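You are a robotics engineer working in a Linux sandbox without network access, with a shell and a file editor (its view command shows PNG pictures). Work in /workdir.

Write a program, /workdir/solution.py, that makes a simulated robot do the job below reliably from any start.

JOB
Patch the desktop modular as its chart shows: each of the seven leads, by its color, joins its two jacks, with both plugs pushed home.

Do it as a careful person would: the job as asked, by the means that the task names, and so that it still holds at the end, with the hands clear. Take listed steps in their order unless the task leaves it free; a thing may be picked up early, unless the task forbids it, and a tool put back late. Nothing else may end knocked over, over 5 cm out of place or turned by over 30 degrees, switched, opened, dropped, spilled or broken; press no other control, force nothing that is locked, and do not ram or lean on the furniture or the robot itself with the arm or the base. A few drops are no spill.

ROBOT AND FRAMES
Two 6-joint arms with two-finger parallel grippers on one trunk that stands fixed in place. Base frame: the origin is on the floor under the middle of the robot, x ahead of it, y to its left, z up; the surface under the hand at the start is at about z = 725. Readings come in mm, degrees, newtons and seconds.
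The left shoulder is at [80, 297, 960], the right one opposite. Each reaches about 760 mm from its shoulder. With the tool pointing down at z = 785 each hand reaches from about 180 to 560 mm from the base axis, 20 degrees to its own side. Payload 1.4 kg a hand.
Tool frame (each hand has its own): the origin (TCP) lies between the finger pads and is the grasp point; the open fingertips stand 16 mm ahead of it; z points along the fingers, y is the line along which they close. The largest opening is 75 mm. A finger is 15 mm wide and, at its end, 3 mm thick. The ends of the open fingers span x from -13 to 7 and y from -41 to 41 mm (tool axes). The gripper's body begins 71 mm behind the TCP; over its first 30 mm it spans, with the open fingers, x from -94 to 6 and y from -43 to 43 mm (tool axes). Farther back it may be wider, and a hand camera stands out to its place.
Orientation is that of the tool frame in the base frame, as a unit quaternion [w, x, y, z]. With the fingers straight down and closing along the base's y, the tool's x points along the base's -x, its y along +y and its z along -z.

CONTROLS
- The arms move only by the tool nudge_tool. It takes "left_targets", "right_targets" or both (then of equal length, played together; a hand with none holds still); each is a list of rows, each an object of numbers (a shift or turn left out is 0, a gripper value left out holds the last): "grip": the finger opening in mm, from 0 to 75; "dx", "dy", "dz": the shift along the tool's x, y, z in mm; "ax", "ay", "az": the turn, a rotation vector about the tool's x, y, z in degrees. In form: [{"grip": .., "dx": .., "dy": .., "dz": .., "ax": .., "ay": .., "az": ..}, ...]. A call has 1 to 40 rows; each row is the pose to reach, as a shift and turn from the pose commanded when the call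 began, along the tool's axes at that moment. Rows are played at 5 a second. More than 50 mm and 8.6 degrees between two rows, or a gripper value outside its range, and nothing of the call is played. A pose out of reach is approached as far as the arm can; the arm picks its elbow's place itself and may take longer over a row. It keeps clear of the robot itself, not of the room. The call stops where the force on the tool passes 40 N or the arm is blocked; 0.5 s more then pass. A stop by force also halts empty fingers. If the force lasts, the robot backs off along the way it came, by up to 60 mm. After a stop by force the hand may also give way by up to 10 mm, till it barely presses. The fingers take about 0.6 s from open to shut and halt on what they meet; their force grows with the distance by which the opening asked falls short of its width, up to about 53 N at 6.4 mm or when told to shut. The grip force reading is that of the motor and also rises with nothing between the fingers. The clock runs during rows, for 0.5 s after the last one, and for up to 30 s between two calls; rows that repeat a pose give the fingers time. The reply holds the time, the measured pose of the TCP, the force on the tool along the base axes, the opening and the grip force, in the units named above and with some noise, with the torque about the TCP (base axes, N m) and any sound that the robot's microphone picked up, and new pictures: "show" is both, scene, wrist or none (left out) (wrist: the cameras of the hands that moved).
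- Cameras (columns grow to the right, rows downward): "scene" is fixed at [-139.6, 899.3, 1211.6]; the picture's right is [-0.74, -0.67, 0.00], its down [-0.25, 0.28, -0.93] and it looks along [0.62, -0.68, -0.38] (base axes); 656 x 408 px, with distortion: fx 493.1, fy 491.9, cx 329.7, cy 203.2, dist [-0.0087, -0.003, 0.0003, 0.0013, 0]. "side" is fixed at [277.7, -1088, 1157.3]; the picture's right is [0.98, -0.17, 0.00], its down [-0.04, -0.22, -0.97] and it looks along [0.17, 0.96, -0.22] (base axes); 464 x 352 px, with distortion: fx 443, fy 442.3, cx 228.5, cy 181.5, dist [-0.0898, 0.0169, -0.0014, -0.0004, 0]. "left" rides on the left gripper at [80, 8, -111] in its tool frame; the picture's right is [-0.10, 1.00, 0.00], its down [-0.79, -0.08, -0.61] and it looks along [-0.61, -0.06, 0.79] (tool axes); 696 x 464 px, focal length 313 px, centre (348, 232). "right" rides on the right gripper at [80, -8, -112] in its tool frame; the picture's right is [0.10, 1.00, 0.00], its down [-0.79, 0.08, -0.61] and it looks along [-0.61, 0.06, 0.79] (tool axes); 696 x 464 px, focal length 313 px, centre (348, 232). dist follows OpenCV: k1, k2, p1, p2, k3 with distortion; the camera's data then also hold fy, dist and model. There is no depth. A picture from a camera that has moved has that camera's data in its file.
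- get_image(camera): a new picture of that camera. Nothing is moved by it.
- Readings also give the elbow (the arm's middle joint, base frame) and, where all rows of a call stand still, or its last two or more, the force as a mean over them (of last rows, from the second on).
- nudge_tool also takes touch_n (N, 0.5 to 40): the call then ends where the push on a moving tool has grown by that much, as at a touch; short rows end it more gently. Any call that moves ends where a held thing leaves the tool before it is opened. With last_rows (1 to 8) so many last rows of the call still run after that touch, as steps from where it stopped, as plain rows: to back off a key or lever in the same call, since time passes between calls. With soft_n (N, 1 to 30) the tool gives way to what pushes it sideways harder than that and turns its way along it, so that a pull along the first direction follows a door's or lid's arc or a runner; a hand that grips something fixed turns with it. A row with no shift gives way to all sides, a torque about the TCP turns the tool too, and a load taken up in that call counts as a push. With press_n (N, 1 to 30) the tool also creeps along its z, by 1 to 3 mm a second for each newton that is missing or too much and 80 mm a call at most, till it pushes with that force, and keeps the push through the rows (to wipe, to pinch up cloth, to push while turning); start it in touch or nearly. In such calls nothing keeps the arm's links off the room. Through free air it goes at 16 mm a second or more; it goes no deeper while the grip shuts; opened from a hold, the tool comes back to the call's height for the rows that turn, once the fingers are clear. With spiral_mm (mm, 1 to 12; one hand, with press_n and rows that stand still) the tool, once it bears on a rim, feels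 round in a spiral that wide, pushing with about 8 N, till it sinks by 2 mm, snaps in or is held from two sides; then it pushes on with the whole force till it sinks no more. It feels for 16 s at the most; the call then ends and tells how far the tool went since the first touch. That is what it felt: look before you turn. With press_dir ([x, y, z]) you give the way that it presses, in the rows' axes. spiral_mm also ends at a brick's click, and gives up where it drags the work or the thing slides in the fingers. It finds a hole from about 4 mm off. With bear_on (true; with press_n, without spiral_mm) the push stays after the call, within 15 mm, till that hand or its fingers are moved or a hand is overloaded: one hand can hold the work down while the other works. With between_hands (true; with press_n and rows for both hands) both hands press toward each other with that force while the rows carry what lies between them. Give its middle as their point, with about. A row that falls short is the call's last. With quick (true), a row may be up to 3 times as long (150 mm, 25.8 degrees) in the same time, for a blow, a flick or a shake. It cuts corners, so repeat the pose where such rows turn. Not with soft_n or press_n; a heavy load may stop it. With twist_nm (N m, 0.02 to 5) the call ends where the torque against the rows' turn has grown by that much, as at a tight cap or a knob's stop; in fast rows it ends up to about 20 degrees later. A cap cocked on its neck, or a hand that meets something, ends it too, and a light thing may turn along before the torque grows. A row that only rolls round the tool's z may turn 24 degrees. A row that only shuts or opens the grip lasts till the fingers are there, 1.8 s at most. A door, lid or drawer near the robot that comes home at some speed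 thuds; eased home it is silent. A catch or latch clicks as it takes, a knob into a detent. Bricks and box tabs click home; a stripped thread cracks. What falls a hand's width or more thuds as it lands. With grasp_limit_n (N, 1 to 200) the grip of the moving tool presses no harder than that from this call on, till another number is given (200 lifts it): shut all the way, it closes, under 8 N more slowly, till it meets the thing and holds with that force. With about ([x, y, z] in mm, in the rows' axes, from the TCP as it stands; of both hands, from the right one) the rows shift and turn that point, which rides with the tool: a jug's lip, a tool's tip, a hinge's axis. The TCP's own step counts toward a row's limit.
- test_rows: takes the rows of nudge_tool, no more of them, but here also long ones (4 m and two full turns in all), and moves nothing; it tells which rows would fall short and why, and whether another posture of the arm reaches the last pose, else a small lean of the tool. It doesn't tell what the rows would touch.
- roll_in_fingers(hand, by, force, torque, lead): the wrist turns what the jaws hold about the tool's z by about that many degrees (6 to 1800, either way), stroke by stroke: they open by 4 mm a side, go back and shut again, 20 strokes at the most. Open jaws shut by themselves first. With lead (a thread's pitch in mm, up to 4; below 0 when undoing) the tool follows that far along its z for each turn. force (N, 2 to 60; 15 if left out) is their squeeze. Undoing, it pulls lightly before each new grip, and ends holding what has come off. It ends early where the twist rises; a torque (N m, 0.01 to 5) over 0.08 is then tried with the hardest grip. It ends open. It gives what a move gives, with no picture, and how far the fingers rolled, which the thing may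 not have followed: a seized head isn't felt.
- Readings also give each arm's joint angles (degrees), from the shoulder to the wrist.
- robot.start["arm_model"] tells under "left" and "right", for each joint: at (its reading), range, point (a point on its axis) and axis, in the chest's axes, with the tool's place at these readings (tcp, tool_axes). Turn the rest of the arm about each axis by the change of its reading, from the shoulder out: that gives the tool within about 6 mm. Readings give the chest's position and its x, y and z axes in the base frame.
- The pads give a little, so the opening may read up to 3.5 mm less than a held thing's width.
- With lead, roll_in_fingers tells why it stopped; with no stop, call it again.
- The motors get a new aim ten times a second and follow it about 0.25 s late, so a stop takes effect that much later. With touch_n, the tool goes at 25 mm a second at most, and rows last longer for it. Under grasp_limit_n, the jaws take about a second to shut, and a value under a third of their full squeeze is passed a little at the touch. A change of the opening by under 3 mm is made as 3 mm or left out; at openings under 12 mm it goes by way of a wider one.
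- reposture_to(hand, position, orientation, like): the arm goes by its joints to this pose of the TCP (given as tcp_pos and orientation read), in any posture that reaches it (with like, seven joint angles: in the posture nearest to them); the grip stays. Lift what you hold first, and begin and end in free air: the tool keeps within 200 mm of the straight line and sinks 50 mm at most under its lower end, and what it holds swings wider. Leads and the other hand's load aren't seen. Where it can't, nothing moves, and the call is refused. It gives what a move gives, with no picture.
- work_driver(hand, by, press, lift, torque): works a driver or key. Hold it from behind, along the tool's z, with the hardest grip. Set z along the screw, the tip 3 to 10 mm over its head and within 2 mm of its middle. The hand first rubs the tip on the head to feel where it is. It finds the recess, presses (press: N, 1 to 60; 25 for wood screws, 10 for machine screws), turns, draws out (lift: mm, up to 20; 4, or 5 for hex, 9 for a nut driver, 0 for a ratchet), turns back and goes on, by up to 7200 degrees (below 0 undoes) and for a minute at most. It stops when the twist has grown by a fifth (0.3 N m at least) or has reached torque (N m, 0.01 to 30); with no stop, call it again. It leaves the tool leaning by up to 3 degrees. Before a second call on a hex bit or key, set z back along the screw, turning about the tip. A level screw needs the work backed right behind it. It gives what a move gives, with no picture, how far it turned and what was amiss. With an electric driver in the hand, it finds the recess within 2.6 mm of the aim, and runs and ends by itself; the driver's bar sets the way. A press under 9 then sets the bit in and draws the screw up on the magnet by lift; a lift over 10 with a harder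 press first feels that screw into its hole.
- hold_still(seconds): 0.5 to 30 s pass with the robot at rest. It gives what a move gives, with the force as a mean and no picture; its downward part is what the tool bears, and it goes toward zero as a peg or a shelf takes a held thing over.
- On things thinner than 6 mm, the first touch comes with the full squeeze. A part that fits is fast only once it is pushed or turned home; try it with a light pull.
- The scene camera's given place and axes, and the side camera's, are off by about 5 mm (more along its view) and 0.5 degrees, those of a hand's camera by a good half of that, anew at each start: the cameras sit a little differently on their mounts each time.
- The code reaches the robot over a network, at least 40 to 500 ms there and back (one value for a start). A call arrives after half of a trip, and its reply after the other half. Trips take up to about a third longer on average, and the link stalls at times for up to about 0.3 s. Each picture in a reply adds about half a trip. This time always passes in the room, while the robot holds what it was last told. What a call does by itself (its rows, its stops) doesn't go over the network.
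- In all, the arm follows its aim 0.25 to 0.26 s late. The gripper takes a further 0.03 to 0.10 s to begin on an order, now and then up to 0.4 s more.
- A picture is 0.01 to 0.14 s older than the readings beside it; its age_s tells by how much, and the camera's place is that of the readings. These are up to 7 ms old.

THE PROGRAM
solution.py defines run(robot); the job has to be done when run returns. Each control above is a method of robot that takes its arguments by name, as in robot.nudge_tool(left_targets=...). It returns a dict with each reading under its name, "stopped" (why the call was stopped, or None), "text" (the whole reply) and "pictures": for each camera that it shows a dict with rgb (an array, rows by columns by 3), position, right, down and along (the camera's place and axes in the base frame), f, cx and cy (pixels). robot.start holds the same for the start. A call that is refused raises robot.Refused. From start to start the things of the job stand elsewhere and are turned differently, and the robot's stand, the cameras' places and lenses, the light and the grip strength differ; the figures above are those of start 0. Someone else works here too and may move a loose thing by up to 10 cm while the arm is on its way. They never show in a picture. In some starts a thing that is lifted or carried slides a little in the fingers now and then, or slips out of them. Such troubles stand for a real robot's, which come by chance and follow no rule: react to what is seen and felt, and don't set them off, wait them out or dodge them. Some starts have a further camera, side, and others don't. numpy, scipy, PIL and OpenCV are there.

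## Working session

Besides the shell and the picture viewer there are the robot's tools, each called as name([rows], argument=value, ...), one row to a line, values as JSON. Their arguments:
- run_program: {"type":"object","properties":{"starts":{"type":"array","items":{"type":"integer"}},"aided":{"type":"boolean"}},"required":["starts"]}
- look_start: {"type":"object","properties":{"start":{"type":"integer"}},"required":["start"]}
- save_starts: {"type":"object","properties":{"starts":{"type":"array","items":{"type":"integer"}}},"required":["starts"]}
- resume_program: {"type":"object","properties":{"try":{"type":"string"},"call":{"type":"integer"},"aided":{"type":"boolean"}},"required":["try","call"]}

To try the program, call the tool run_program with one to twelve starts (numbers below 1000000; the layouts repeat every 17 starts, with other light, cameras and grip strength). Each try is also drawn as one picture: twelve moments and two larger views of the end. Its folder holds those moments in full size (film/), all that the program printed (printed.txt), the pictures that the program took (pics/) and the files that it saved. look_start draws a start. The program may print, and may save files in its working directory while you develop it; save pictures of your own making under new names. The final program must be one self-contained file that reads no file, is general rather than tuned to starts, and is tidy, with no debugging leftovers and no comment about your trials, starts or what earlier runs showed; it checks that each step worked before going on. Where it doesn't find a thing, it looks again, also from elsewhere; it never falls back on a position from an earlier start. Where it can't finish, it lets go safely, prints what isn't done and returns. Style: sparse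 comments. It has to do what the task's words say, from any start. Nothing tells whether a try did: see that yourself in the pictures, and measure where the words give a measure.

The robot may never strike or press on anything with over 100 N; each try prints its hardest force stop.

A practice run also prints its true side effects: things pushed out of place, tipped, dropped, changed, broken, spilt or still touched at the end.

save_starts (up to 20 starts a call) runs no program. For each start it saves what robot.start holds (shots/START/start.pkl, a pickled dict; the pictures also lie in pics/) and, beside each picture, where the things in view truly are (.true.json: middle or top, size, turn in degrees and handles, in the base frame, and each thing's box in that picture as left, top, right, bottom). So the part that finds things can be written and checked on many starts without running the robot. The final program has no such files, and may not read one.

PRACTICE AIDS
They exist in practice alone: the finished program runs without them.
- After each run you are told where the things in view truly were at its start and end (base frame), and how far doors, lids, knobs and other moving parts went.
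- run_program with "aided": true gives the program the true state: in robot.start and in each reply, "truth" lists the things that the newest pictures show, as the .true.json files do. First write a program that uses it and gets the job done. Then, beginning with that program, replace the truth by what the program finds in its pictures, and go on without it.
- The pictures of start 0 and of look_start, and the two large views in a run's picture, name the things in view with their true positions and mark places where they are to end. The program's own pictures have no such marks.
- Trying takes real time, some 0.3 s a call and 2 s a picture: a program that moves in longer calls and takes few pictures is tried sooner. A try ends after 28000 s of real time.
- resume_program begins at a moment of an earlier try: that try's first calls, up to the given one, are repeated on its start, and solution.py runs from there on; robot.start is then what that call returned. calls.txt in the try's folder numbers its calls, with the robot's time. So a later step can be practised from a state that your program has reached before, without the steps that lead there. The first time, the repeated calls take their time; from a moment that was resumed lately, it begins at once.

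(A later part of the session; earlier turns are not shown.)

```bash
cd /workdir && cat src/20_arm.py src/15_plug.py
```

```text
class Trouble(Exception):
    """A step that did not work."""


def tool_axes(yaw, tilt, roll=0.0):
    """Fingers down, leaning by tilt toward the heading yaw."""
    return turn(Z * yaw) @ turn(X * roll) @ turn(-Y * tilt) @ np.diag([-1.0, 1, -1])


class Arm:
    """One arm. Its poses are true ones: the readings corrected by the offsets found from the panel."""

    PLAY = np.array([0.35, 1.4, 1.1, 1.0, 0.8, 0.7]) * DEG
    MARGIN = np.array([5, 5, 4, 3, 5, 3]) * DEG
    STIFFNESS = np.array([80, 80, 80, 14, 14, 14]) * 1000.0
    MOST_LAG = 17 * DEG

    def __init__(self, robot, side):
        start = robot.start
        self.robot, self.side = robot, side
        self.chain = Chain(start["arm_model"][side], Pose(np.array(start["chest axes"]).T, start["chest position"]))
        self.offset, self.gains, self.snaps = np.zeros(6), np.ones(3), 0
        self.note(start)
        self.mount = self.rated_mount = self.reading.inv() @ View(start["pictures"][side]).read
        self.aim, self.usual = None, self.q

    def note(self, reply):
        w, x, y, z = reply[self.side + "_orientation"]
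        self.reading = Pose(Rotation.from_quat([x, y, z, w]).as_matrix(), reply[self.side + "_tcp_pos"])
        self.q = self.chain.inverse(self.reading, np.array(reply[self.side + "_joint angles"])[Chain.JOINTS] * DEG)[0]
        self.force = np.array(reply[self.side + "_contact_force"])
        self.width = reply[self.side + "_gripper_width"]
        self.stopped = reply.get("stopped")
        self.snaps += any("heard" in line and "snap" in line for line in reply.get("text", "").splitlines())
        self.reply = reply  #D

    @property
    def pose(self):
        return self.chain.forward(self.q + self.offset)[0]

    def joints_for(self, goal, near=None):
        q, miss = self.chain.inverse(goal, (self.q if near is None else near) + self.offset)
        return q - self.offset, miss

    def slack(self, goal):
        """How far the joints stay from their limits at the goal, below zero if it is out of reach."""
        q, miss = self.joints_for(goal, self.usual)
        room = np.minimum(q - self.chain.limits[:, 0], self.chain.limits[:, 1] - q) - self.MARGIN
        return room.min() if miss < 0.5 else -1.0

    def look(self):
        reply = self.robot.get_image(camera=self.side)
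        view = View(reply["pictures"][self.side], self.gains)
        view.arm = self
        view.q = self.q = self.chain.inverse(view.read @ self.rated_mount.inv(), self.q)[0]
        view.pose = self.pose @ self.mount
        return view

    def anchor(self):
        """Make the commanded pose known again, without going anywhere."""
        goal, self.aim = self.chain.forward(self.q)[0], self.q
        x, y, z, w = Rotation.from_matrix(goal.R).as_quat()
        self.note(self.robot.reposture_to(hand=self.side, position=goal.t.tolist(), orientation=[w, x, y, z]))

    def play(self, aims, grip=None, **options):
        """Command these joint angles row by row."""
        if self.aim is None:
            self.anchor()
        rows, last = [], self.aim
        for aim in aims:
            step = self.chain.forward(last)[0].error_to(self.chain.forward(aim)[0])
            count = int(max(np.linalg.norm(step[:3]) / 45, np.linalg.norm(step[3:]) / (8 * DEG))) + 1
            rows += list(np.linspace(last, aim, count + 1)[1:])
            last = aim
        for first in range(0, len(rows), 40):
            origin, targets = self.chain.forward(self.aim)[0].inv(), []
            for self.aim in rows[first:first + 40]:
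                step = origin @ self.chain.forward(self.aim)[0]
                targets.append(dict(zip(("dx", "dy", "dz", "ax", "ay", "az"), np.r_[step.t, rotvec(step.R) / DEG].tolist())))
            if grip is not None:
                targets[0]["grip"] = float(grip)
            self.note(self.robot.nudge_tool(**{self.side + "_targets": targets}, **options))
            if self.stopped:
                self.aim = self.q if "now the measured one" in self.stopped else None
                return False
        return True

    def route(self, goals, step):
        """Joint angles along straight lines through the goals, as far as the arm can follow them."""
        path, pose = [self.q], self.pose
        for goal in goals:
            twist = pose.error_to(goal)
            count = int(max(np.linalg.norm(twist[:3]) / step, np.linalg.norm(twist[3:]) / (5 * DEG))) + 1
            for part in np.arange(1, count + 1) / count:
                q, miss = self.joints_for(pose.moved(twist * part), path[-1])
                path.append(q)
            if miss > 5: log('   short', self.side, miss, goal.t, q / DEG)  #D
            pose = goal

    def lead(self, path):
        """Aims that run ahead of a joint path by what friction holds back."""
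        return path[1:] + self.PLAY * np.clip(np.diff(path, axis=0) / (0.1 * DEG), -1, 1)

    def move(self, *goals, step=25.0, rest=1, grip=None):
        aims = self.lead(self.route(goals, step))
        if not self.play(list(aims) + [aims[-1]] * rest, grip):
            raise Trouble(f"the {self.side} arm was stopped: {self.stopped}")

    def travel(self, goal, height=870.0, **options):
        """Go to the goal by way of that height."""
        stops = [pose.shifted(Z * (height - pose.t[2])) for pose in (self.pose, goal) if pose.t[2] < height - 5]
        self.move(*stops, goal, step=35, **options)

        if self.aim is None:
            self.anchor()
        self.play([self.aim] * 3, opening)

    def creep(self, goal):
        """One small step to the goal, with each joint led by the lag that it has shown."""
        if self.aim is None:
            self.anchor()
        wanted = self.joints_for(goal)[0]
        error, lag = wanted - self.q, self.aim - self.q
        way = np.sign(error)
        engaged = way * lag > 0.5 * self.PLAY
        ahead = way * np.where(engaged, np.minimum(way * lag, 1.7 * self.PLAY), 0.8 * self.PLAY)
        moves = np.abs(error) > np.where(engaged, 0.03, 0.15) * DEG
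        return self.play([np.where(moves, wanted + ahead, self.q + np.clip(lag, -0.7 * self.PLAY, 0.7 * self.PLAY))] * 2)

    def push(self, goals, way, point, force):
        """Go on that way from each goal in turn, and press at the point with this force."""
        aims = []
        for goal in goals:
            q = self.joints_for(goal)[0]
            onward = self.joints_for(goal.shifted(3 * way), q)[0] - q
            wrench = np.r_[force, np.cross(point - goal.t, force)]
            spring = self.chain.forward(q + self.offset)[1].T @ wrench / self.STIFFNESS
            spring *= min(1, self.MOST_LAG / (np.abs(spring).max() + 1e-9))
            aims += [q + self.PLAY * np.clip(onward / (0.1 * DEG), -1, 1) + spring] * 2
        return self.play(aims)

    def relax(self):
        if self.aim is not None:
            self.play(np.linspace(self.aim, self.q, 4)[1:])

    def settle(self, goal, point=np.zeros(3), tolerance=1.0, tries=6):
        """Creep until the point, given in the tool's frame, is where the goal puts it."""
        for attempt in range(tries + 1):
            turned = np.linalg.norm(self.pose.error_to(goal)[3:])
            if np.linalg.norm(self.pose(point) - goal(point)) < tolerance and turned < 1.5 * DEG:
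                return True
            if attempt == tries or not self.creep(goal):
                return False


FINGERTIPS = np.array([[5, 39.5, 16], [5, -39.5, 16]])


def find_fingertips(views):
    """Pixels of the open fingers' tips, which stay dark while the ground behind them changes, or None."""
    gray, steps, tips = np.max([view.gray for view in views], axis=0), np.arange(-22, 22.1, 0.25), []
    for centre in views[0].project(FINGERTIPS, views[0].arm.mount):
        patch = sample(gray, centre + np.stack(np.meshgrid(steps, steps), -1))
        dark, light = np.percentile(patch, (4, 60))
        labels, _ = ndimage.label(patch < (dark + light) / 2)
        rows, columns = np.nonzero(labels == np.bincount(labels[-1], minlength=2)[1:].argmax() + 1)
        if light < dark + 25 or not len(rows) or not 0 < rows.min() < 150:
            return None
        tips.append(centre + steps[0] + 0.25 * np.array([columns[rows < rows.min() + 12].mean(), rows.min()]))
    return np.array(tips)


class Survey:
    """The panel's place and the arms' joint offsets, fitted to all views of the panel."""

    def __init__(self, arms):
        self.arms, self.sights, self.tips = arms, [], []
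        self.x = np.r_[520.0, 170.0, PANEL_Z, 0.0, np.zeros(12 * len(arms))]
        self.spread = np.r_[1e3, 1e3, 2.0, 1.0, np.tile(np.r_[
            np.array([1.2, 1.2, 1.2, 2.5, 2.5, 2.5]) * DEG, [2.5] * 3, [0.3 * DEG] * 3], len(arms))]
        self.prior = self.x.copy()

    @staticmethod
    def frame(x):
        return Pose(turn(Z * x[3]), x[:3])

    @property
    def panel(self):
        return self.frame(self.x)

    def own(self, x, arm):
        first = 4 + 12 * self.arms.index(arm)
        return x[first:first + 6], arm.rated_mount.moved(x[first + 6:first + 12])

    def misses(self, x):
        rows = []
        for arm, q, camera in self.sights:
            offset, mount = self.own(x, arm)
            tool, jacobian = arm.chain.forward(q + offset)
            rows.append(np.linalg.solve(jacobian, tool.error_to(self.frame(x) @ camera @ mount.inv())) / (0.25 * DEG))
        rows += [(view.project(FINGERTIPS, self.own(x, view.arm)[1]) - pixels).ravel() / 0.6 for view, pixels in self.tips]
        return np.concatenate(rows + [(x - self.prior) / self.spread])

    def add(self, view, camera):
        self.sights.append((view.arm, view.q, camera))
        self.refit()

    def refit(self):
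        self.x = least_squares(self.misses, self.x, x_scale=self.spread.clip(None, 10), max_nfev=12, ftol=1e-4).x
        for arm in self.arms:
            arm.offset, arm.mount = self.own(self.x, arm)
# A plug's parts along its axis from the collar's face: from, to, radius at either end.
PIN = (0.0, 29.7, 2.9, 2.9)
COLLAR = (-3.0, 0.0, 7.2, 7.2)
BARREL = (-28.0, -3.0, 7.0, 7.0)
CONE = (-40.0, -28.0, 2.8, 4.1)
MIDDLE = np.mean(BARREL[:2])
CONTOURS = ("barrel", "cone", "pin", "front", "rear", "tip")


class Plug:
    """A plug's axis: the middle of its collar's face and the way its pin points."""

    def __init__(self, point, way):
        self.point, self.way = np.array(point, float), unit(np.array(way, float))

    def at(self, distance):
        return self.point + np.multiply.outer(distance, self.way)

    def carried(self, pose):
        return Plug(pose(self.point), pose.R @ self.way)

    def reversed(self):
        return Plug(self.at(2 * MIDDLE), -self.way)

    def distance(self, other):
        return np.linalg.norm(self.at(MIDDLE) - other.at(MIDDLE))

    @property
    def yaw(self):
        return np.arctan2(self.way[1], self.way[0])

    def covers(self, eye, rays, *parts):
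        """Which rays from the eye meet one of these parts."""
        start, pace = (eye - self.point) @ self.way, rays @ self.way + 1e-9
        off, drift = eye - self.at(start), rays - np.outer(pace, self.way)
        nearest = -(drift @ off) / (drift ** 2).sum(1)
        hit = np.zeros(len(rays), bool)
        for low, high, *radii in parts:
            along = np.clip(start + nearest * pace, low, high)
            gap = np.linalg.norm(off + drift * ((along - start) / pace)[:, None], axis=1)
            hit |= gap < np.interp(along, [low, high], radii)
        return hit

    def outline(self, eye):
        """Points of the contours seen from the eye, their tangents, points inside them, and their groups."""
        toward = eye - self.at((eye - self.point) @ self.way)
        front, side = unit(toward), unit(np.cross(self.way, toward))
        rows = []
        for group, (low, high, *radii), count in (("barrel", BARREL, 12), ("cone", CONE, 5), ("pin", PIN, 8)):
            along = np.linspace(low + 1.5, high - 1.5, count)
            radius = np.interp(along, [low, high], radii)
            slope = (radii[1] - radii[0]) / (high - low)
            angle = np.arccos(np.clip((radius + slope * ((eye - self.at(along)) @ self.way)) / np.linalg.norm(toward), -1, 1))
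            rows += [(group, s, r, sign * a, slope, s) for sign in (1, -1) for s, r, a in zip(along, radius, angle)]
        rows += [("front", BARREL[1], BARREL[3], a, None, BARREL[1] - 3) for a in np.linspace(-1.1, 1.1, 9)]
        rows += [("rear", BARREL[0], BARREL[2], a, None, BARREL[0] + 3) for a in np.linspace(0, 2 * np.pi, 24, False)]
        rows += [("tip", PIN[1], PIN[3] - 0.5, a, None, PIN[1] - 3) for a in np.linspace(0, 2 * np.pi, 12, False)]
        groups, along, radius, angle, slope, inner = map(np.array, zip(*rows))
        out = np.outer(np.cos(angle), front) + np.outer(np.sin(angle), side)
        slope = slope.astype(float)[:, None]
        tangents = np.where(np.isnan(slope), np.cross(self.way, out), self.way + slope * out)
        inside = self.at(inner) + out * (radius * (groups == "front"))[:, None]
        return self.at(along) + out * radius[:, None], tangents, inside, groups


def plug_edges(view, plug, colour, reach):
    """Where the plug's contours are found in the picture: pixels, normals, groups and how clear each is."""
    eye = view.pose.t
    points, tangents, inside, groups = plug.outline(eye)
    pixels = view.project(points)
    normals = unit(view.project(points + 0.1 * tangents) - pixels + 1e-9)[:, ::-1] * [1, -1]
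    normals *= np.sign(((pixels - view.project(inside)) * normals).sum(1))[:, None]
    metal = (groups == "pin") | (groups == "tip")
    outside = view.rays(pixels + 2 * normals)
    hidden = plug.covers(eye, outside, BARREL, CONE) | metal & plug.covers(eye, outside, COLLAR, PIN)
    shown = view.sees(pixels, 3) & (~hidden | (groups == "front"))

    steps = np.arange(-reach - 2.5, reach + 2.6, 0.5)
    profile = sample(view.smooth, pixels[:, None] + steps[:, None] * normals[:, None])
    change = np.linalg.norm(profile[:, 7:-3] - profile[:, 3:-7], axis=2)
    inner, outer = profile[:, :-10], profile[:, 10:]
    gate = likeness(inner, colour, 70) - 0.8 * likeness(outer, colour, 0.95 * inner.max(axis=2) + 1)
    gate = np.where(metal[:, None], 1.0, gate.clip(0))
    steps = steps[5:-5]
    peak = np.pad((change[:, 1:-1] >= change[:, :-2]) & (change[:, 1:-1] > change[:, 2:]), ((0, 0), (1, 1)))
    score = peak * np.sqrt(change) * gate * np.exp(-0.5 * (steps / reach) ** 2)
    best = score.argmax(1).clip(1, len(steps) - 2)
    a, b, c = (change[np.arange(len(best)), best + k] for k in (-1, 0, 1))
    shift = steps[best] + 0.5 * np.clip((a - c) / (2 * (a - 2 * b + c) - 1e-6), -1, 1)
    clear = ramp(score.max(1), 2, 5) * np.where(metal, 0.6, 1.0) * shown
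    return pixels + shift[:, None] * normals, normals, np.where(shown, groups, ""), clear


def fit_plug(view, guess, colour, prior, reaches=(7, 4, 2.5, 2), contours=CONTOURS):
    """The plug that best explains the view, and the share of each contour that was found.

    prior(plug) gives residuals in standard deviations."""
    across = np.linalg.svd(guess.way[None])[2][1:]

    def make(x):
        way = unit(guess.way + x[3:] @ across / 30)
        return Plug(guess.at(MIDDLE) + x[:3] - MIDDLE * way, way)

    def misses(x):
        return ((view.project(make(x).outline(view.pose.t)[0]) - pixels) * normals).sum(1)

    x = np.zeros(5)
    for reach in reaches:
        pixels, normals, groups, clear = plug_edges(view, make(x), colour, reach)
        clear *= np.isin(groups, contours)
        miss, pull = misses(x), prior(make(x))
        slopes = np.array([misses(x + step) - miss for step in np.eye(5) * 0.01]).T / 0.01
        pulls = np.array([prior(make(x + step)) - pull for step in np.eye(5) * 0.01]).T / 0.01
        change = np.zeros(5)
        for scale in (1.0, 0.5, 0.3, 0.25):
            trust = clear / np.sqrt(1 + ((miss + slopes @ change) / (scale * reach)) ** 2) / 0.8
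            change = np.linalg.lstsq(np.vstack([slopes * trust[:, None], pulls]), -np.r_[miss * trust, pull], rcond=None)[0]
        x = x + change
    found = (clear > 0.3) & (np.abs(misses(x)) < 1.2)
    return make(x), {name: found[groups == name].sum() / max((groups == name).sum(), 3) for name in contours}


def lying(guess, table):
    """Prior for a plug that lies on the table or on something there."""
    def prior(plug):
        shift = plug.point - guess.point
        sunk = table + np.array([BARREL[2], BARREL[3], PIN[3]]) - plug.at(np.array([BARREL[0], 0, PIN[1]]))[:, 2]
        return np.r_[shift / [25, 25, 8], plug.way[2] / (4 * DEG), wrap(plug.yaw - guess.yaw) / (25 * DEG), sunk.clip(0)]
    return prior


def cord_ahead(view, plug, colour):
    """How far the lead's colour goes on from the barrel in the plug's own way, 0 to 1."""
    side, reach = unit(np.cross(plug.way, view.pose.t - plug.point)), np.arange(30, 64, 3.0)
    light = 0.75 * np.median(sample(view.smooth, view.project(plug.at(np.arange(-25, -5)))).max(axis=1))
    points = plug.at(reach + MIDDLE)[:, None] + np.multiply.outer(np.outer(0.3 * reach - 5, np.linspace(-1, 1, 21)), side)
    like = likeness(sample(view.smooth, view.project(points), cv2.BORDER_CONSTANT), colour, light)
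    return like.max(axis=1).mean()


def distinct(plugs, apart=13):
    kept = []
    for plug in plugs:
        if all(plug.distance(other) > apart for other in kept):
            kept.append(plug)
    return kept


def spot_plugs(view, colour, level):
    """Rough places of the plugs of that colour that lie at about that level."""
    ground = cv2.morphologyEx(view.smooth.max(axis=2), cv2.MORPH_OPEN, np.ones((45, 45), np.uint8))
    like = likeness(view.smooth, colour, np.clip(2.1 * ground, 70, 170))
    mask = cv2.morphologyEx((like > 0.5).astype(np.uint8), cv2.MORPH_CLOSE, np.ones((3, 3), np.uint8))
    depth = cv2.GaussianBlur(cv2.distanceTransform(mask, cv2.DIST_L2, 5), (0, 0), 1.0)
    pixels = np.argwhere((depth > 2.5) & (depth >= cv2.dilate(depth, np.ones((9, 9)))))[:, ::-1]
    middles = view.on_level(pixels, level)
    distance = (middles - view.pose.t) @ view.pose.R[:, 2]
    radius = depth[pixels[:, 1], pixels[:, 0]] * distance / view.f
    # Along and across from the barrel's middle, and how much the colour is expected there.
    along, across, weight = np.array([(s, y, 1.0) for s in (-10, -3, 3, 10) for y in (-5, 0, 5)]
                                     + [(s, 0, 1.0) for s in (-18, -22, -26, -31)]
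                                     + [(s, 0, -1.0 if COLOURS[colour] else -0.2) for s in (25, 30, 35, 40)]
                                     + [(s, y, -1.0) for s in (-30, -23, 24, 30) for y in (-6, 6)]
                                     + [(s, y, -0.5) for s in (-10, 0, 10) for y in (-10.5, 10.5)]).T
    ways = np.array([heading(yaw) for yaw in np.arange(0, 360, 6) * DEG])[:, None]
    spots = []
    for middle in middles[(radius > 3.8) & (radius < 12) & (distance < 480)]:
        sides = unit(np.cross(ways, view.pose.t - middle))
        centres = middle + ways * np.arange(-12, 13, 3.0)[:, None]
        places = centres[:, :, None] + (ways * along[:, None] + sides * across[:, None])[:, None]
        score = sample(like, view.project(places).reshape(-1, len(weight), 2), cv2.BORDER_CONSTANT) @ weight
        best = np.unravel_index(score.argmax(), centres.shape[:2])
        if score.max() > 8:
            way = ways[best[0], 0]
            spots.append((score.max(), Plug(centres[best] - MIDDLE * way, way)))
    return distinct(plug for _, plug in sorted(spots, key=lambda spot: -spot[0]))


def convincing(found):
    return found["barrel"] > 0.6 and sum(found.values()) - found["barrel"] > 2.4


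def has_colour(view, plug, colour):
    """Whether the shaded parts of the plug, which glare has not changed, are nearest to that colour."""
    if COLOURS[colour] is None:
        return True
    side = unit(np.cross(plug.way, view.pose.t - plug.point))
    points = plug.at(np.arange(-32, -6, 1.5))[:, None] + np.outer(np.linspace(-6, 6, 13), side)
    colours = sample(view.smooth, view.project(points.reshape(-1, 3)))
    colours = colours[likeness(colours, colour, 0) > 0.5]
    if len(colours) < 20:
        return False
    doubts = hue_doubts(hsv(np.median(colours[np.argsort(colours[:, 1])[:len(colours) // 3]], axis=0))[0])
    return min(doubts, key=doubts.get) == colour
```

```bash
cd /workdir && cat src/30_job.py && cat src/10_panel.py
```

```text
class Bench:
    """The two arms, and what their cameras tell about the panel, the chart and the loose plugs."""

    def __init__(self, robot):
        self.left, self.right = self.arms = [Arm(robot, "left"), Arm(robot, "right")]
        self.survey = Survey(self.arms)
        self.print, self.active = None, self.right
        self.loose = {colour: [] for colour in COLOURS}
        self.chart, self.seated, self.snapped, self.home = {}, {}, set(), set()
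        self.setbacks, self.grasps, self.picked_at, self.carrying = Counter(), 0, None, False

    @property
    def panel(self):
        return self.survey.panel

    @property
    def table(self):
        return self.panel.t[2] - FACE_HALF[1] + 1

    def park(self, arm):
        side = 1 if arm is self.left else -1
        arm.travel(Pose(tool_axes(0, 15 * DEG), [290, side * 440, 960]), 920)

    def use(self, arm):
        if self.active is not arm:
            self.park(self.active)
            self.active = arm
        return arm

    def facing(self, back, across, height, yaw=0.0, tilt=40.0, roll=0.0):
        """A tool pose before the panel, with angles in degrees."""
        return self.panel @ Pose(tool_axes(yaw * DEG, tilt * DEG, roll * DEG), [-back, across, height - self.panel.t[2]])

    def find_panel(self):
        arm = self.use(self.left)
        for across in (170, 60, 280, 120, 230):
            arm.move(Pose(tool_axes(0, 40 * DEG), [330, across, 930]), step=35, rest=4, grip=0)
            view = arm.look()
            camera, seen = find_jack_grid(view)
            if seen.sum() >= 15:
                break
        else:
            raise Trouble("the synthesizer's panel was not found")
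        self.survey.add(view, camera)
        for back, height in ((175, 895), (195, 905), (160, 880), (215, 920)):
            arm.move(self.facing(back, 0, height), rest=4)
            view = arm.look()
            camera, seen = find_jack_grid(view)
            if seen.all():
                break
        else:
            raise Trouble("not all jacks could be seen")
        self.print = PanelPrint(view, camera)
        arm.gains = white_balance(view, camera)
        self.survey.add(view, camera)

    def sight_panel(self, view, search=12.0):
        """The camera's pose in the panel's frame, or None."""
        found = self.print.locate(view, self.panel.inv() @ view.pose, search)
        return found and found[0]

    def calibrate(self, arm, stations):
        views = []
        for station in stations:
            goal = self.facing(*station)
            if arm.slack(goal) < 0:
                continue
            self.use(arm).move(goal, step=35, rest=4, grip=75)
            view = arm.look()
            views.append(view)
            known = sum(sight[0] is arm for sight in self.survey.sights)
            guess = self.panel.inv() @ view.pose if known else find_jack_grid(view)[0]
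            if guess is None:
                continue
            found = [self.print.locate(view, guess.shifted(Y * PITCH * shift)) for shift in (0, 1, -1)]
            if any(found):
                camera = max(filter(None, found), key=lambda match: match[1])[0]
                self.survey.add(view, camera)
                if not known:
                    arm.gains = white_balance(view, camera)
        if sum(sight[0] is arm for sight in self.survey.sights) < 3:
            raise Trouble(f"the {arm.side} hand's camera did not make out the panel")
        tips = find_fingertips(views)
        if tips is not None:
            self.survey.tips.append((views[0], tips))
            self.survey.refit()
        log('calibrated', arm.side, len(self.survey.sights), tips is not None, self.survey.x[:3], self.survey.x[3] / DEG, arm.offset / DEG, arm.mount.t - arm.rated_mount.t)  #D

    def find_chart(self):
        arm, readings = self.use(self.left), []
        for back, across, height, yaw in ((30, 30, 1010, 0), (10, 0, 1025, 0), (30, 120, 1020, 0), (30, -60, 1020, 0),
                                          (60, 60, 1020, 20), (60, 60, 1020, -20), (100, 0, 1040, 0)):
            goal = self.facing(back, across, height, yaw, 65)
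            if arm.slack(goal) > 0:
                arm.travel(goal, 990, rest=3, grip=0)
                reading = read_chart(arm.look())
                if reading and reading in readings:
                    arm.move(self.facing(140, across, 990, 0, 20), step=35)
                    return {jack: colour for colour, jacks in reading.items() for jack in jacks}
                readings.append(reading)
        raise Trouble("the chart could not be read")

    def prepare(self):
        """Find the panel, calibrate both arms on it and read the chart."""
        self.find_panel()
        self.calibrate(self.left, [(170, 170, 900, -25, 35), (100, 190, 860, 0, 25, 15), (90, 60, 850, 10, 45),
                                   (90, -120, 850, 0, 30, -15), (170, -150, 900, 20, 35)])
        chart = self.find_chart()
        self.look_for(COLOURS, [self.panel([-115, across, 0]) for across in (350, 170)])
        self.calibrate(self.right, [(200, -200, 910, 20, 40), (190, -330, 900, 40, 35), (130, -230, 860, 0, 30, 15),
                                    (110, -170, 860, 20, 45), (160, -120, 890, 0, 25, -15), (220, -60, 920, 10, 40)])
        self.look_for(COLOURS, [self.panel([-115, -310, 0])])
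        return chart

    def look_down(self, place, shift=0.0):
        """A view of the table round that place, or None if no arm reaches over it."""
        x, y, _ = self.panel.inv()(place)
        arms = sorted(self.arms, key=lambda arm: abs(place[1] - arm.chain.points[0, 1]) - 200 * (arm is self.active))
        for back, tilt in ((25, 5), (60, 15), (110, 25)):
            goal = self.facing(max(back - x, 70), y + shift, 885, 0, tilt)
            for arm in arms:
                if arm.slack(goal) > 0:
                    self.use(arm).travel(goal, rest=3, grip=GRIP_OPEN)
                    return arm.look()
        return None

    def is_loose(self, view, colour, plug):
        """Whether a plug seen there lies outside the case and is none of the seated ones."""
        x, y, _ = self.panel.inv()(plug.at(PIN[1]))
        seated = [self.panel(JACKS[jack] - X * out) for jack in self.seated if self.seated[jack] == colour for out in (15, 28)]
        return ((x < 8 or abs(y) > FACE_HALF[0] and x < 150) and plug.at(MIDDLE)[2] < self.table + 50
                and all(np.linalg.norm(view.project(plug.at(MIDDLE)) - view.project(place)) > 10 for place in seated))

    def plugs_in(self, view, colour, guesses=()):
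        """The loose plugs of that colour in the view."""
        fits = []
        for spot in [*spot_plugs(view, colour, self.table + 15), *guesses]:
            for guess in (spot, spot.reversed()):
                plug, found = fit_plug(view, guess, colour, lying(guess, self.table))
                cord = cord_ahead(view, plug.reversed(), colour) - cord_ahead(view, plug, colour)
                if found["barrel"] > 0.5: log('   cand', view.n, colour, self.panel.inv()(plug.point), round(plug.yaw / DEG), Q(found), round(cord, 2), has_colour(view, plug, colour))  #D
                if convincing(found) and cord > -0.15 and self.is_loose(view, colour, plug) and has_colour(view, plug, colour):
                    fits.append((sum(found.values()) + 3 * cord + 0.3 * plug.way[0], plug))
        return distinct(plug for _, plug in sorted(fits, key=lambda fit: -fit[0]))

    def look_for(self, colours, places, shift=0.0):
        """Look at these places, and note the loose plugs of these colours."""
        for place in places:
            view = self.look_down(place, shift)
            for colour in colours if view else ():
                self.loose[colour] = distinct(self.plugs_in(view, colour) + self.loose[colour], 22)

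    def find_plugs(self, colour):
        """Look afresh for the loose plugs of that colour: where they were, then all over the table."""
        wanted = 2 - list(self.seated.values()).count(colour)
        known, self.loose[colour] = [plug.at(MIDDLE) for plug in self.loose[colour]], []
        middle = np.mean(known, axis=0) if known else (self.picked_at or self.panel).t
        table = [self.panel([-back, across, 0]) for back in (110, 240) for across in np.arange(-450, 451, 150)]
        table.sort(key=lambda place: np.linalg.norm(place - middle))
        for place, shift in [(place, shift) for shift in (0, 45) for place in known] + [(place, 0) for place in table]:
            self.look_for([colour], [place], shift)
            if len(self.loose[colour]) >= wanted:
                break
        if not self.loose[colour]:
            raise Trouble(f"no loose {colour} plug was found")
        return self.loose[colour]
# Panel frame: x into the case, y to the left, z up. Jacks 0-8 are the upper row from the left, 9-17 the lower.
PITCH = 48.0
JACKS = np.array([[0, (4 - column) * PITCH + 9 * row, 21 * row] for row in (1, -1) for column in range(9)])
PANEL_Z = 780.0
FACE_HALF = np.array([216.0, 56.0])


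def dark_spots(view):
    """Centres and diameters of compact dark spots on a lighter ground."""
    gray = cv2.GaussianBlur(view.gray, (0, 0), 0.7)
    ratio = gray / (cv2.morphologyEx(gray, cv2.MORPH_CLOSE, np.ones((31, 31), np.uint8)) + 1)
    labels, _ = ndimage.label(ndimage.binary_fill_holes(ratio < 0.6))
    spots = []
    for index, box in enumerate(ndimage.find_objects(labels), 1):
        box = tuple(slice(max(s.start - 2, 0), s.stop + 2) for s in box)
        blob = labels[box] == index
        if not 25 <= blob.sum() <= 1200:
            continue
        axes = np.linalg.eigvalsh(np.cov(np.nonzero(blob), bias=True))
        if axes[0] < 0.2 * axes[1] or blob.sum() < 0.95 * 4 * np.pi * np.sqrt(axes.prod()):
            continue
        weight = np.clip((0.85 - ratio[box]) / 0.5, 0, 1) * ndimage.binary_dilation(blob)
        weight[ndimage.binary_erosion(blob)] = 1
        row, column = ndimage.center_of_mass(weight)
        spots.append((column + box[1].start, row + box[0].start, 2 * np.sqrt(blob.sum() / np.pi)))
    return np.array(spots).reshape(-1, 3)


def find_jack_grid(view):
    """Camera pose in the panel's frame from the pattern of empty jacks, and the jacks that were seen."""
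    spots = dark_spots(view)
    rays = view.rays(spots[:, :2])
    ahead = rays[:, 0] > 0.3
    spots, flat = spots[ahead], rays[ahead] / rays[ahead, :1]
    best = (None, np.zeros(len(JACKS), bool))
    for a in range(len(spots)):
        for b in range(len(spots)):
            step = flat[a] - flat[b]
            spacing = np.linalg.norm(spots[a, :2] - spots[b, :2]) / spots[[a, b], 2].mean()
            if abs(step[2]) >= 0.35 * step[1] or not 2.4 < spacing < 5:
                continue
            for first in (11, 12, 13, 14):
                guess = Pose(view.pose.R, JACKS[first] - flat[a] * PITCH / step[1])
                pose, points, pixels = guess, JACKS[first:first + 2], spots[[a, b], :2]
                for reach in (60, 110, 170, 500, 500):
                    pose, _ = fit_camera(view, guess, points, pixels, (100.0, 6 * DEG))
                    gaps = np.linalg.norm(view.project(JACKS, pose)[:, None] - spots[:, :2], axis=2)
                    near = np.linalg.norm(JACKS - JACKS[first] + Y * PITCH / 2, axis=1) < reach
                    seen = near & (gaps.min(1) < (5 if reach < 500 else 2.5))
                    points, pixels = JACKS[seen], spots[gaps.argmin(1)[seen], :2]
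                    if seen.sum() < 3:
                        break
                else:
                    if seen.sum() > best[1].sum():
                        best = (fit_camera(view, guess, points, pixels, (100.0, 6 * DEG), 0.3)[0], seen)
                    if seen.sum() >= 17:
                        return best
                if seen.sum() < 3:
                    break
    return best


class PanelPrint:
    """The panel's jacks and lettering as first seen, for finding the panel again behind plugs and cords."""

    SCALE = 1.5
    HALF = np.array([17, 11])

    def __init__(self, view, pose):
        self.patches = []
        face = self.flatten(view, pose, 0)
        centres = [jack[1:] + [0, rise] for jack in JACKS for rise in (0, 16)]
        centres += [np.array([y, 48.0]) for y in np.arange(-4, 4.5, 0.5) * PITCH]
        for centre in centres:
            at = np.round((centre + FACE_HALF + 8) * self.SCALE).astype(int)
            patch = self.window(face, at, 0)
            if patch.std() > 0.05 and np.percentile(patch, 70) > 0.85:
                self.patches.append((at, patch.copy()))

    def flatten(self, view, pose, margin):
        half = FACE_HALF + 8 + margin / self.SCALE
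        ys, zs = (np.arange(2 * h * self.SCALE + 1) / self.SCALE - h for h in half)
        grid = np.stack(np.broadcast_arrays(0.0, ys[None], zs[:, None]), -1)
        face = cv2.GaussianBlur(sample(view.gray, view.project(grid, pose), cv2.BORDER_CONSTANT), (0, 0), 0.9)
        return (face + 8) / (cv2.morphologyEx(face, cv2.MORPH_CLOSE, np.ones((29, 29), np.uint8)) + 8)

    def window(self, face, at, margin):
        low, high = at - self.HALF, at + self.HALF + 1 + 2 * margin
        return face[low[1]:high[1], low[0]:high[0]]

    def scores(self, view, pose, margin):
        face = self.flatten(view, pose, margin)
        face += np.random.default_rng(0).normal(0, 0.01, face.shape).astype(np.float32)
        return [cv2.matchTemplate(self.window(face, at, margin), patch, cv2.TM_CCOEFF_NORMED)
                for at, patch in self.patches]

    def matches(self, view, pose, scores, least):
        points, found = [], []
        for (at, _), score in zip(self.patches, scores):
            row, column = np.unravel_index(score.argmax(), score.shape)
            if score[row, column] < least or not 0 < min(row, column) <= max(row, column) < len(score) - 1:
                continue
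            fine = [(a - c) / (2 * (a - 2 * b + c) - 1e-6)
                    for a, b, c in (score[row, column - 1:column + 2], score[row - 1:row + 2, column])]
            points.append(np.r_[0, at / self.SCALE - FACE_HALF - 8])
            found.append(points[-1] + np.r_[0, (np.array([column, row]) + fine - len(score) // 2) / self.SCALE])
        return np.array(points).reshape(-1, 3), view.project(np.array(found).reshape(-1, 3), pose)

    def locate(self, view, guess, search=25.0):
        """Camera pose in the panel's frame and the number of letterings that confirm it, or None."""
        margin, slack = int(search * self.SCALE), 10
        scores = self.scores(view, guess, margin)
        spread = np.ones((slack + 1, slack + 1), np.uint8)
        votes = sum(cv2.dilate(np.maximum(s - 0.65, 0) ** 2, spread) for s in scores)
        row, column = np.unravel_index(cv2.GaussianBlur(votes, (0, 0), 3).argmax(), votes.shape)
        guess = guess.shifted(-np.array([0, column - margin, row - margin]) / self.SCALE)
        pose = guess
        for margin, least, tolerance in ((slack + 4, 0.72, 1.5), (5, 0.78, 0.6), (3, 0.8, 0.3)):
            points, pixels = self.matches(view, pose, self.scores(view, pose, margin), least)
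            if len(points) < 5:
                return None
            pose, miss = fit_camera(view, guess, points, pixels, (20.0, 2 * DEG), tolerance)
        good = miss < 0.8
        lettering = good & (np.linalg.norm(points[:, None] - JACKS, axis=2).min(1) > 5)
        return (pose, lettering.sum()) if good.sum() >= 6 and lettering.sum() > 0.3 * good.sum() else None
```

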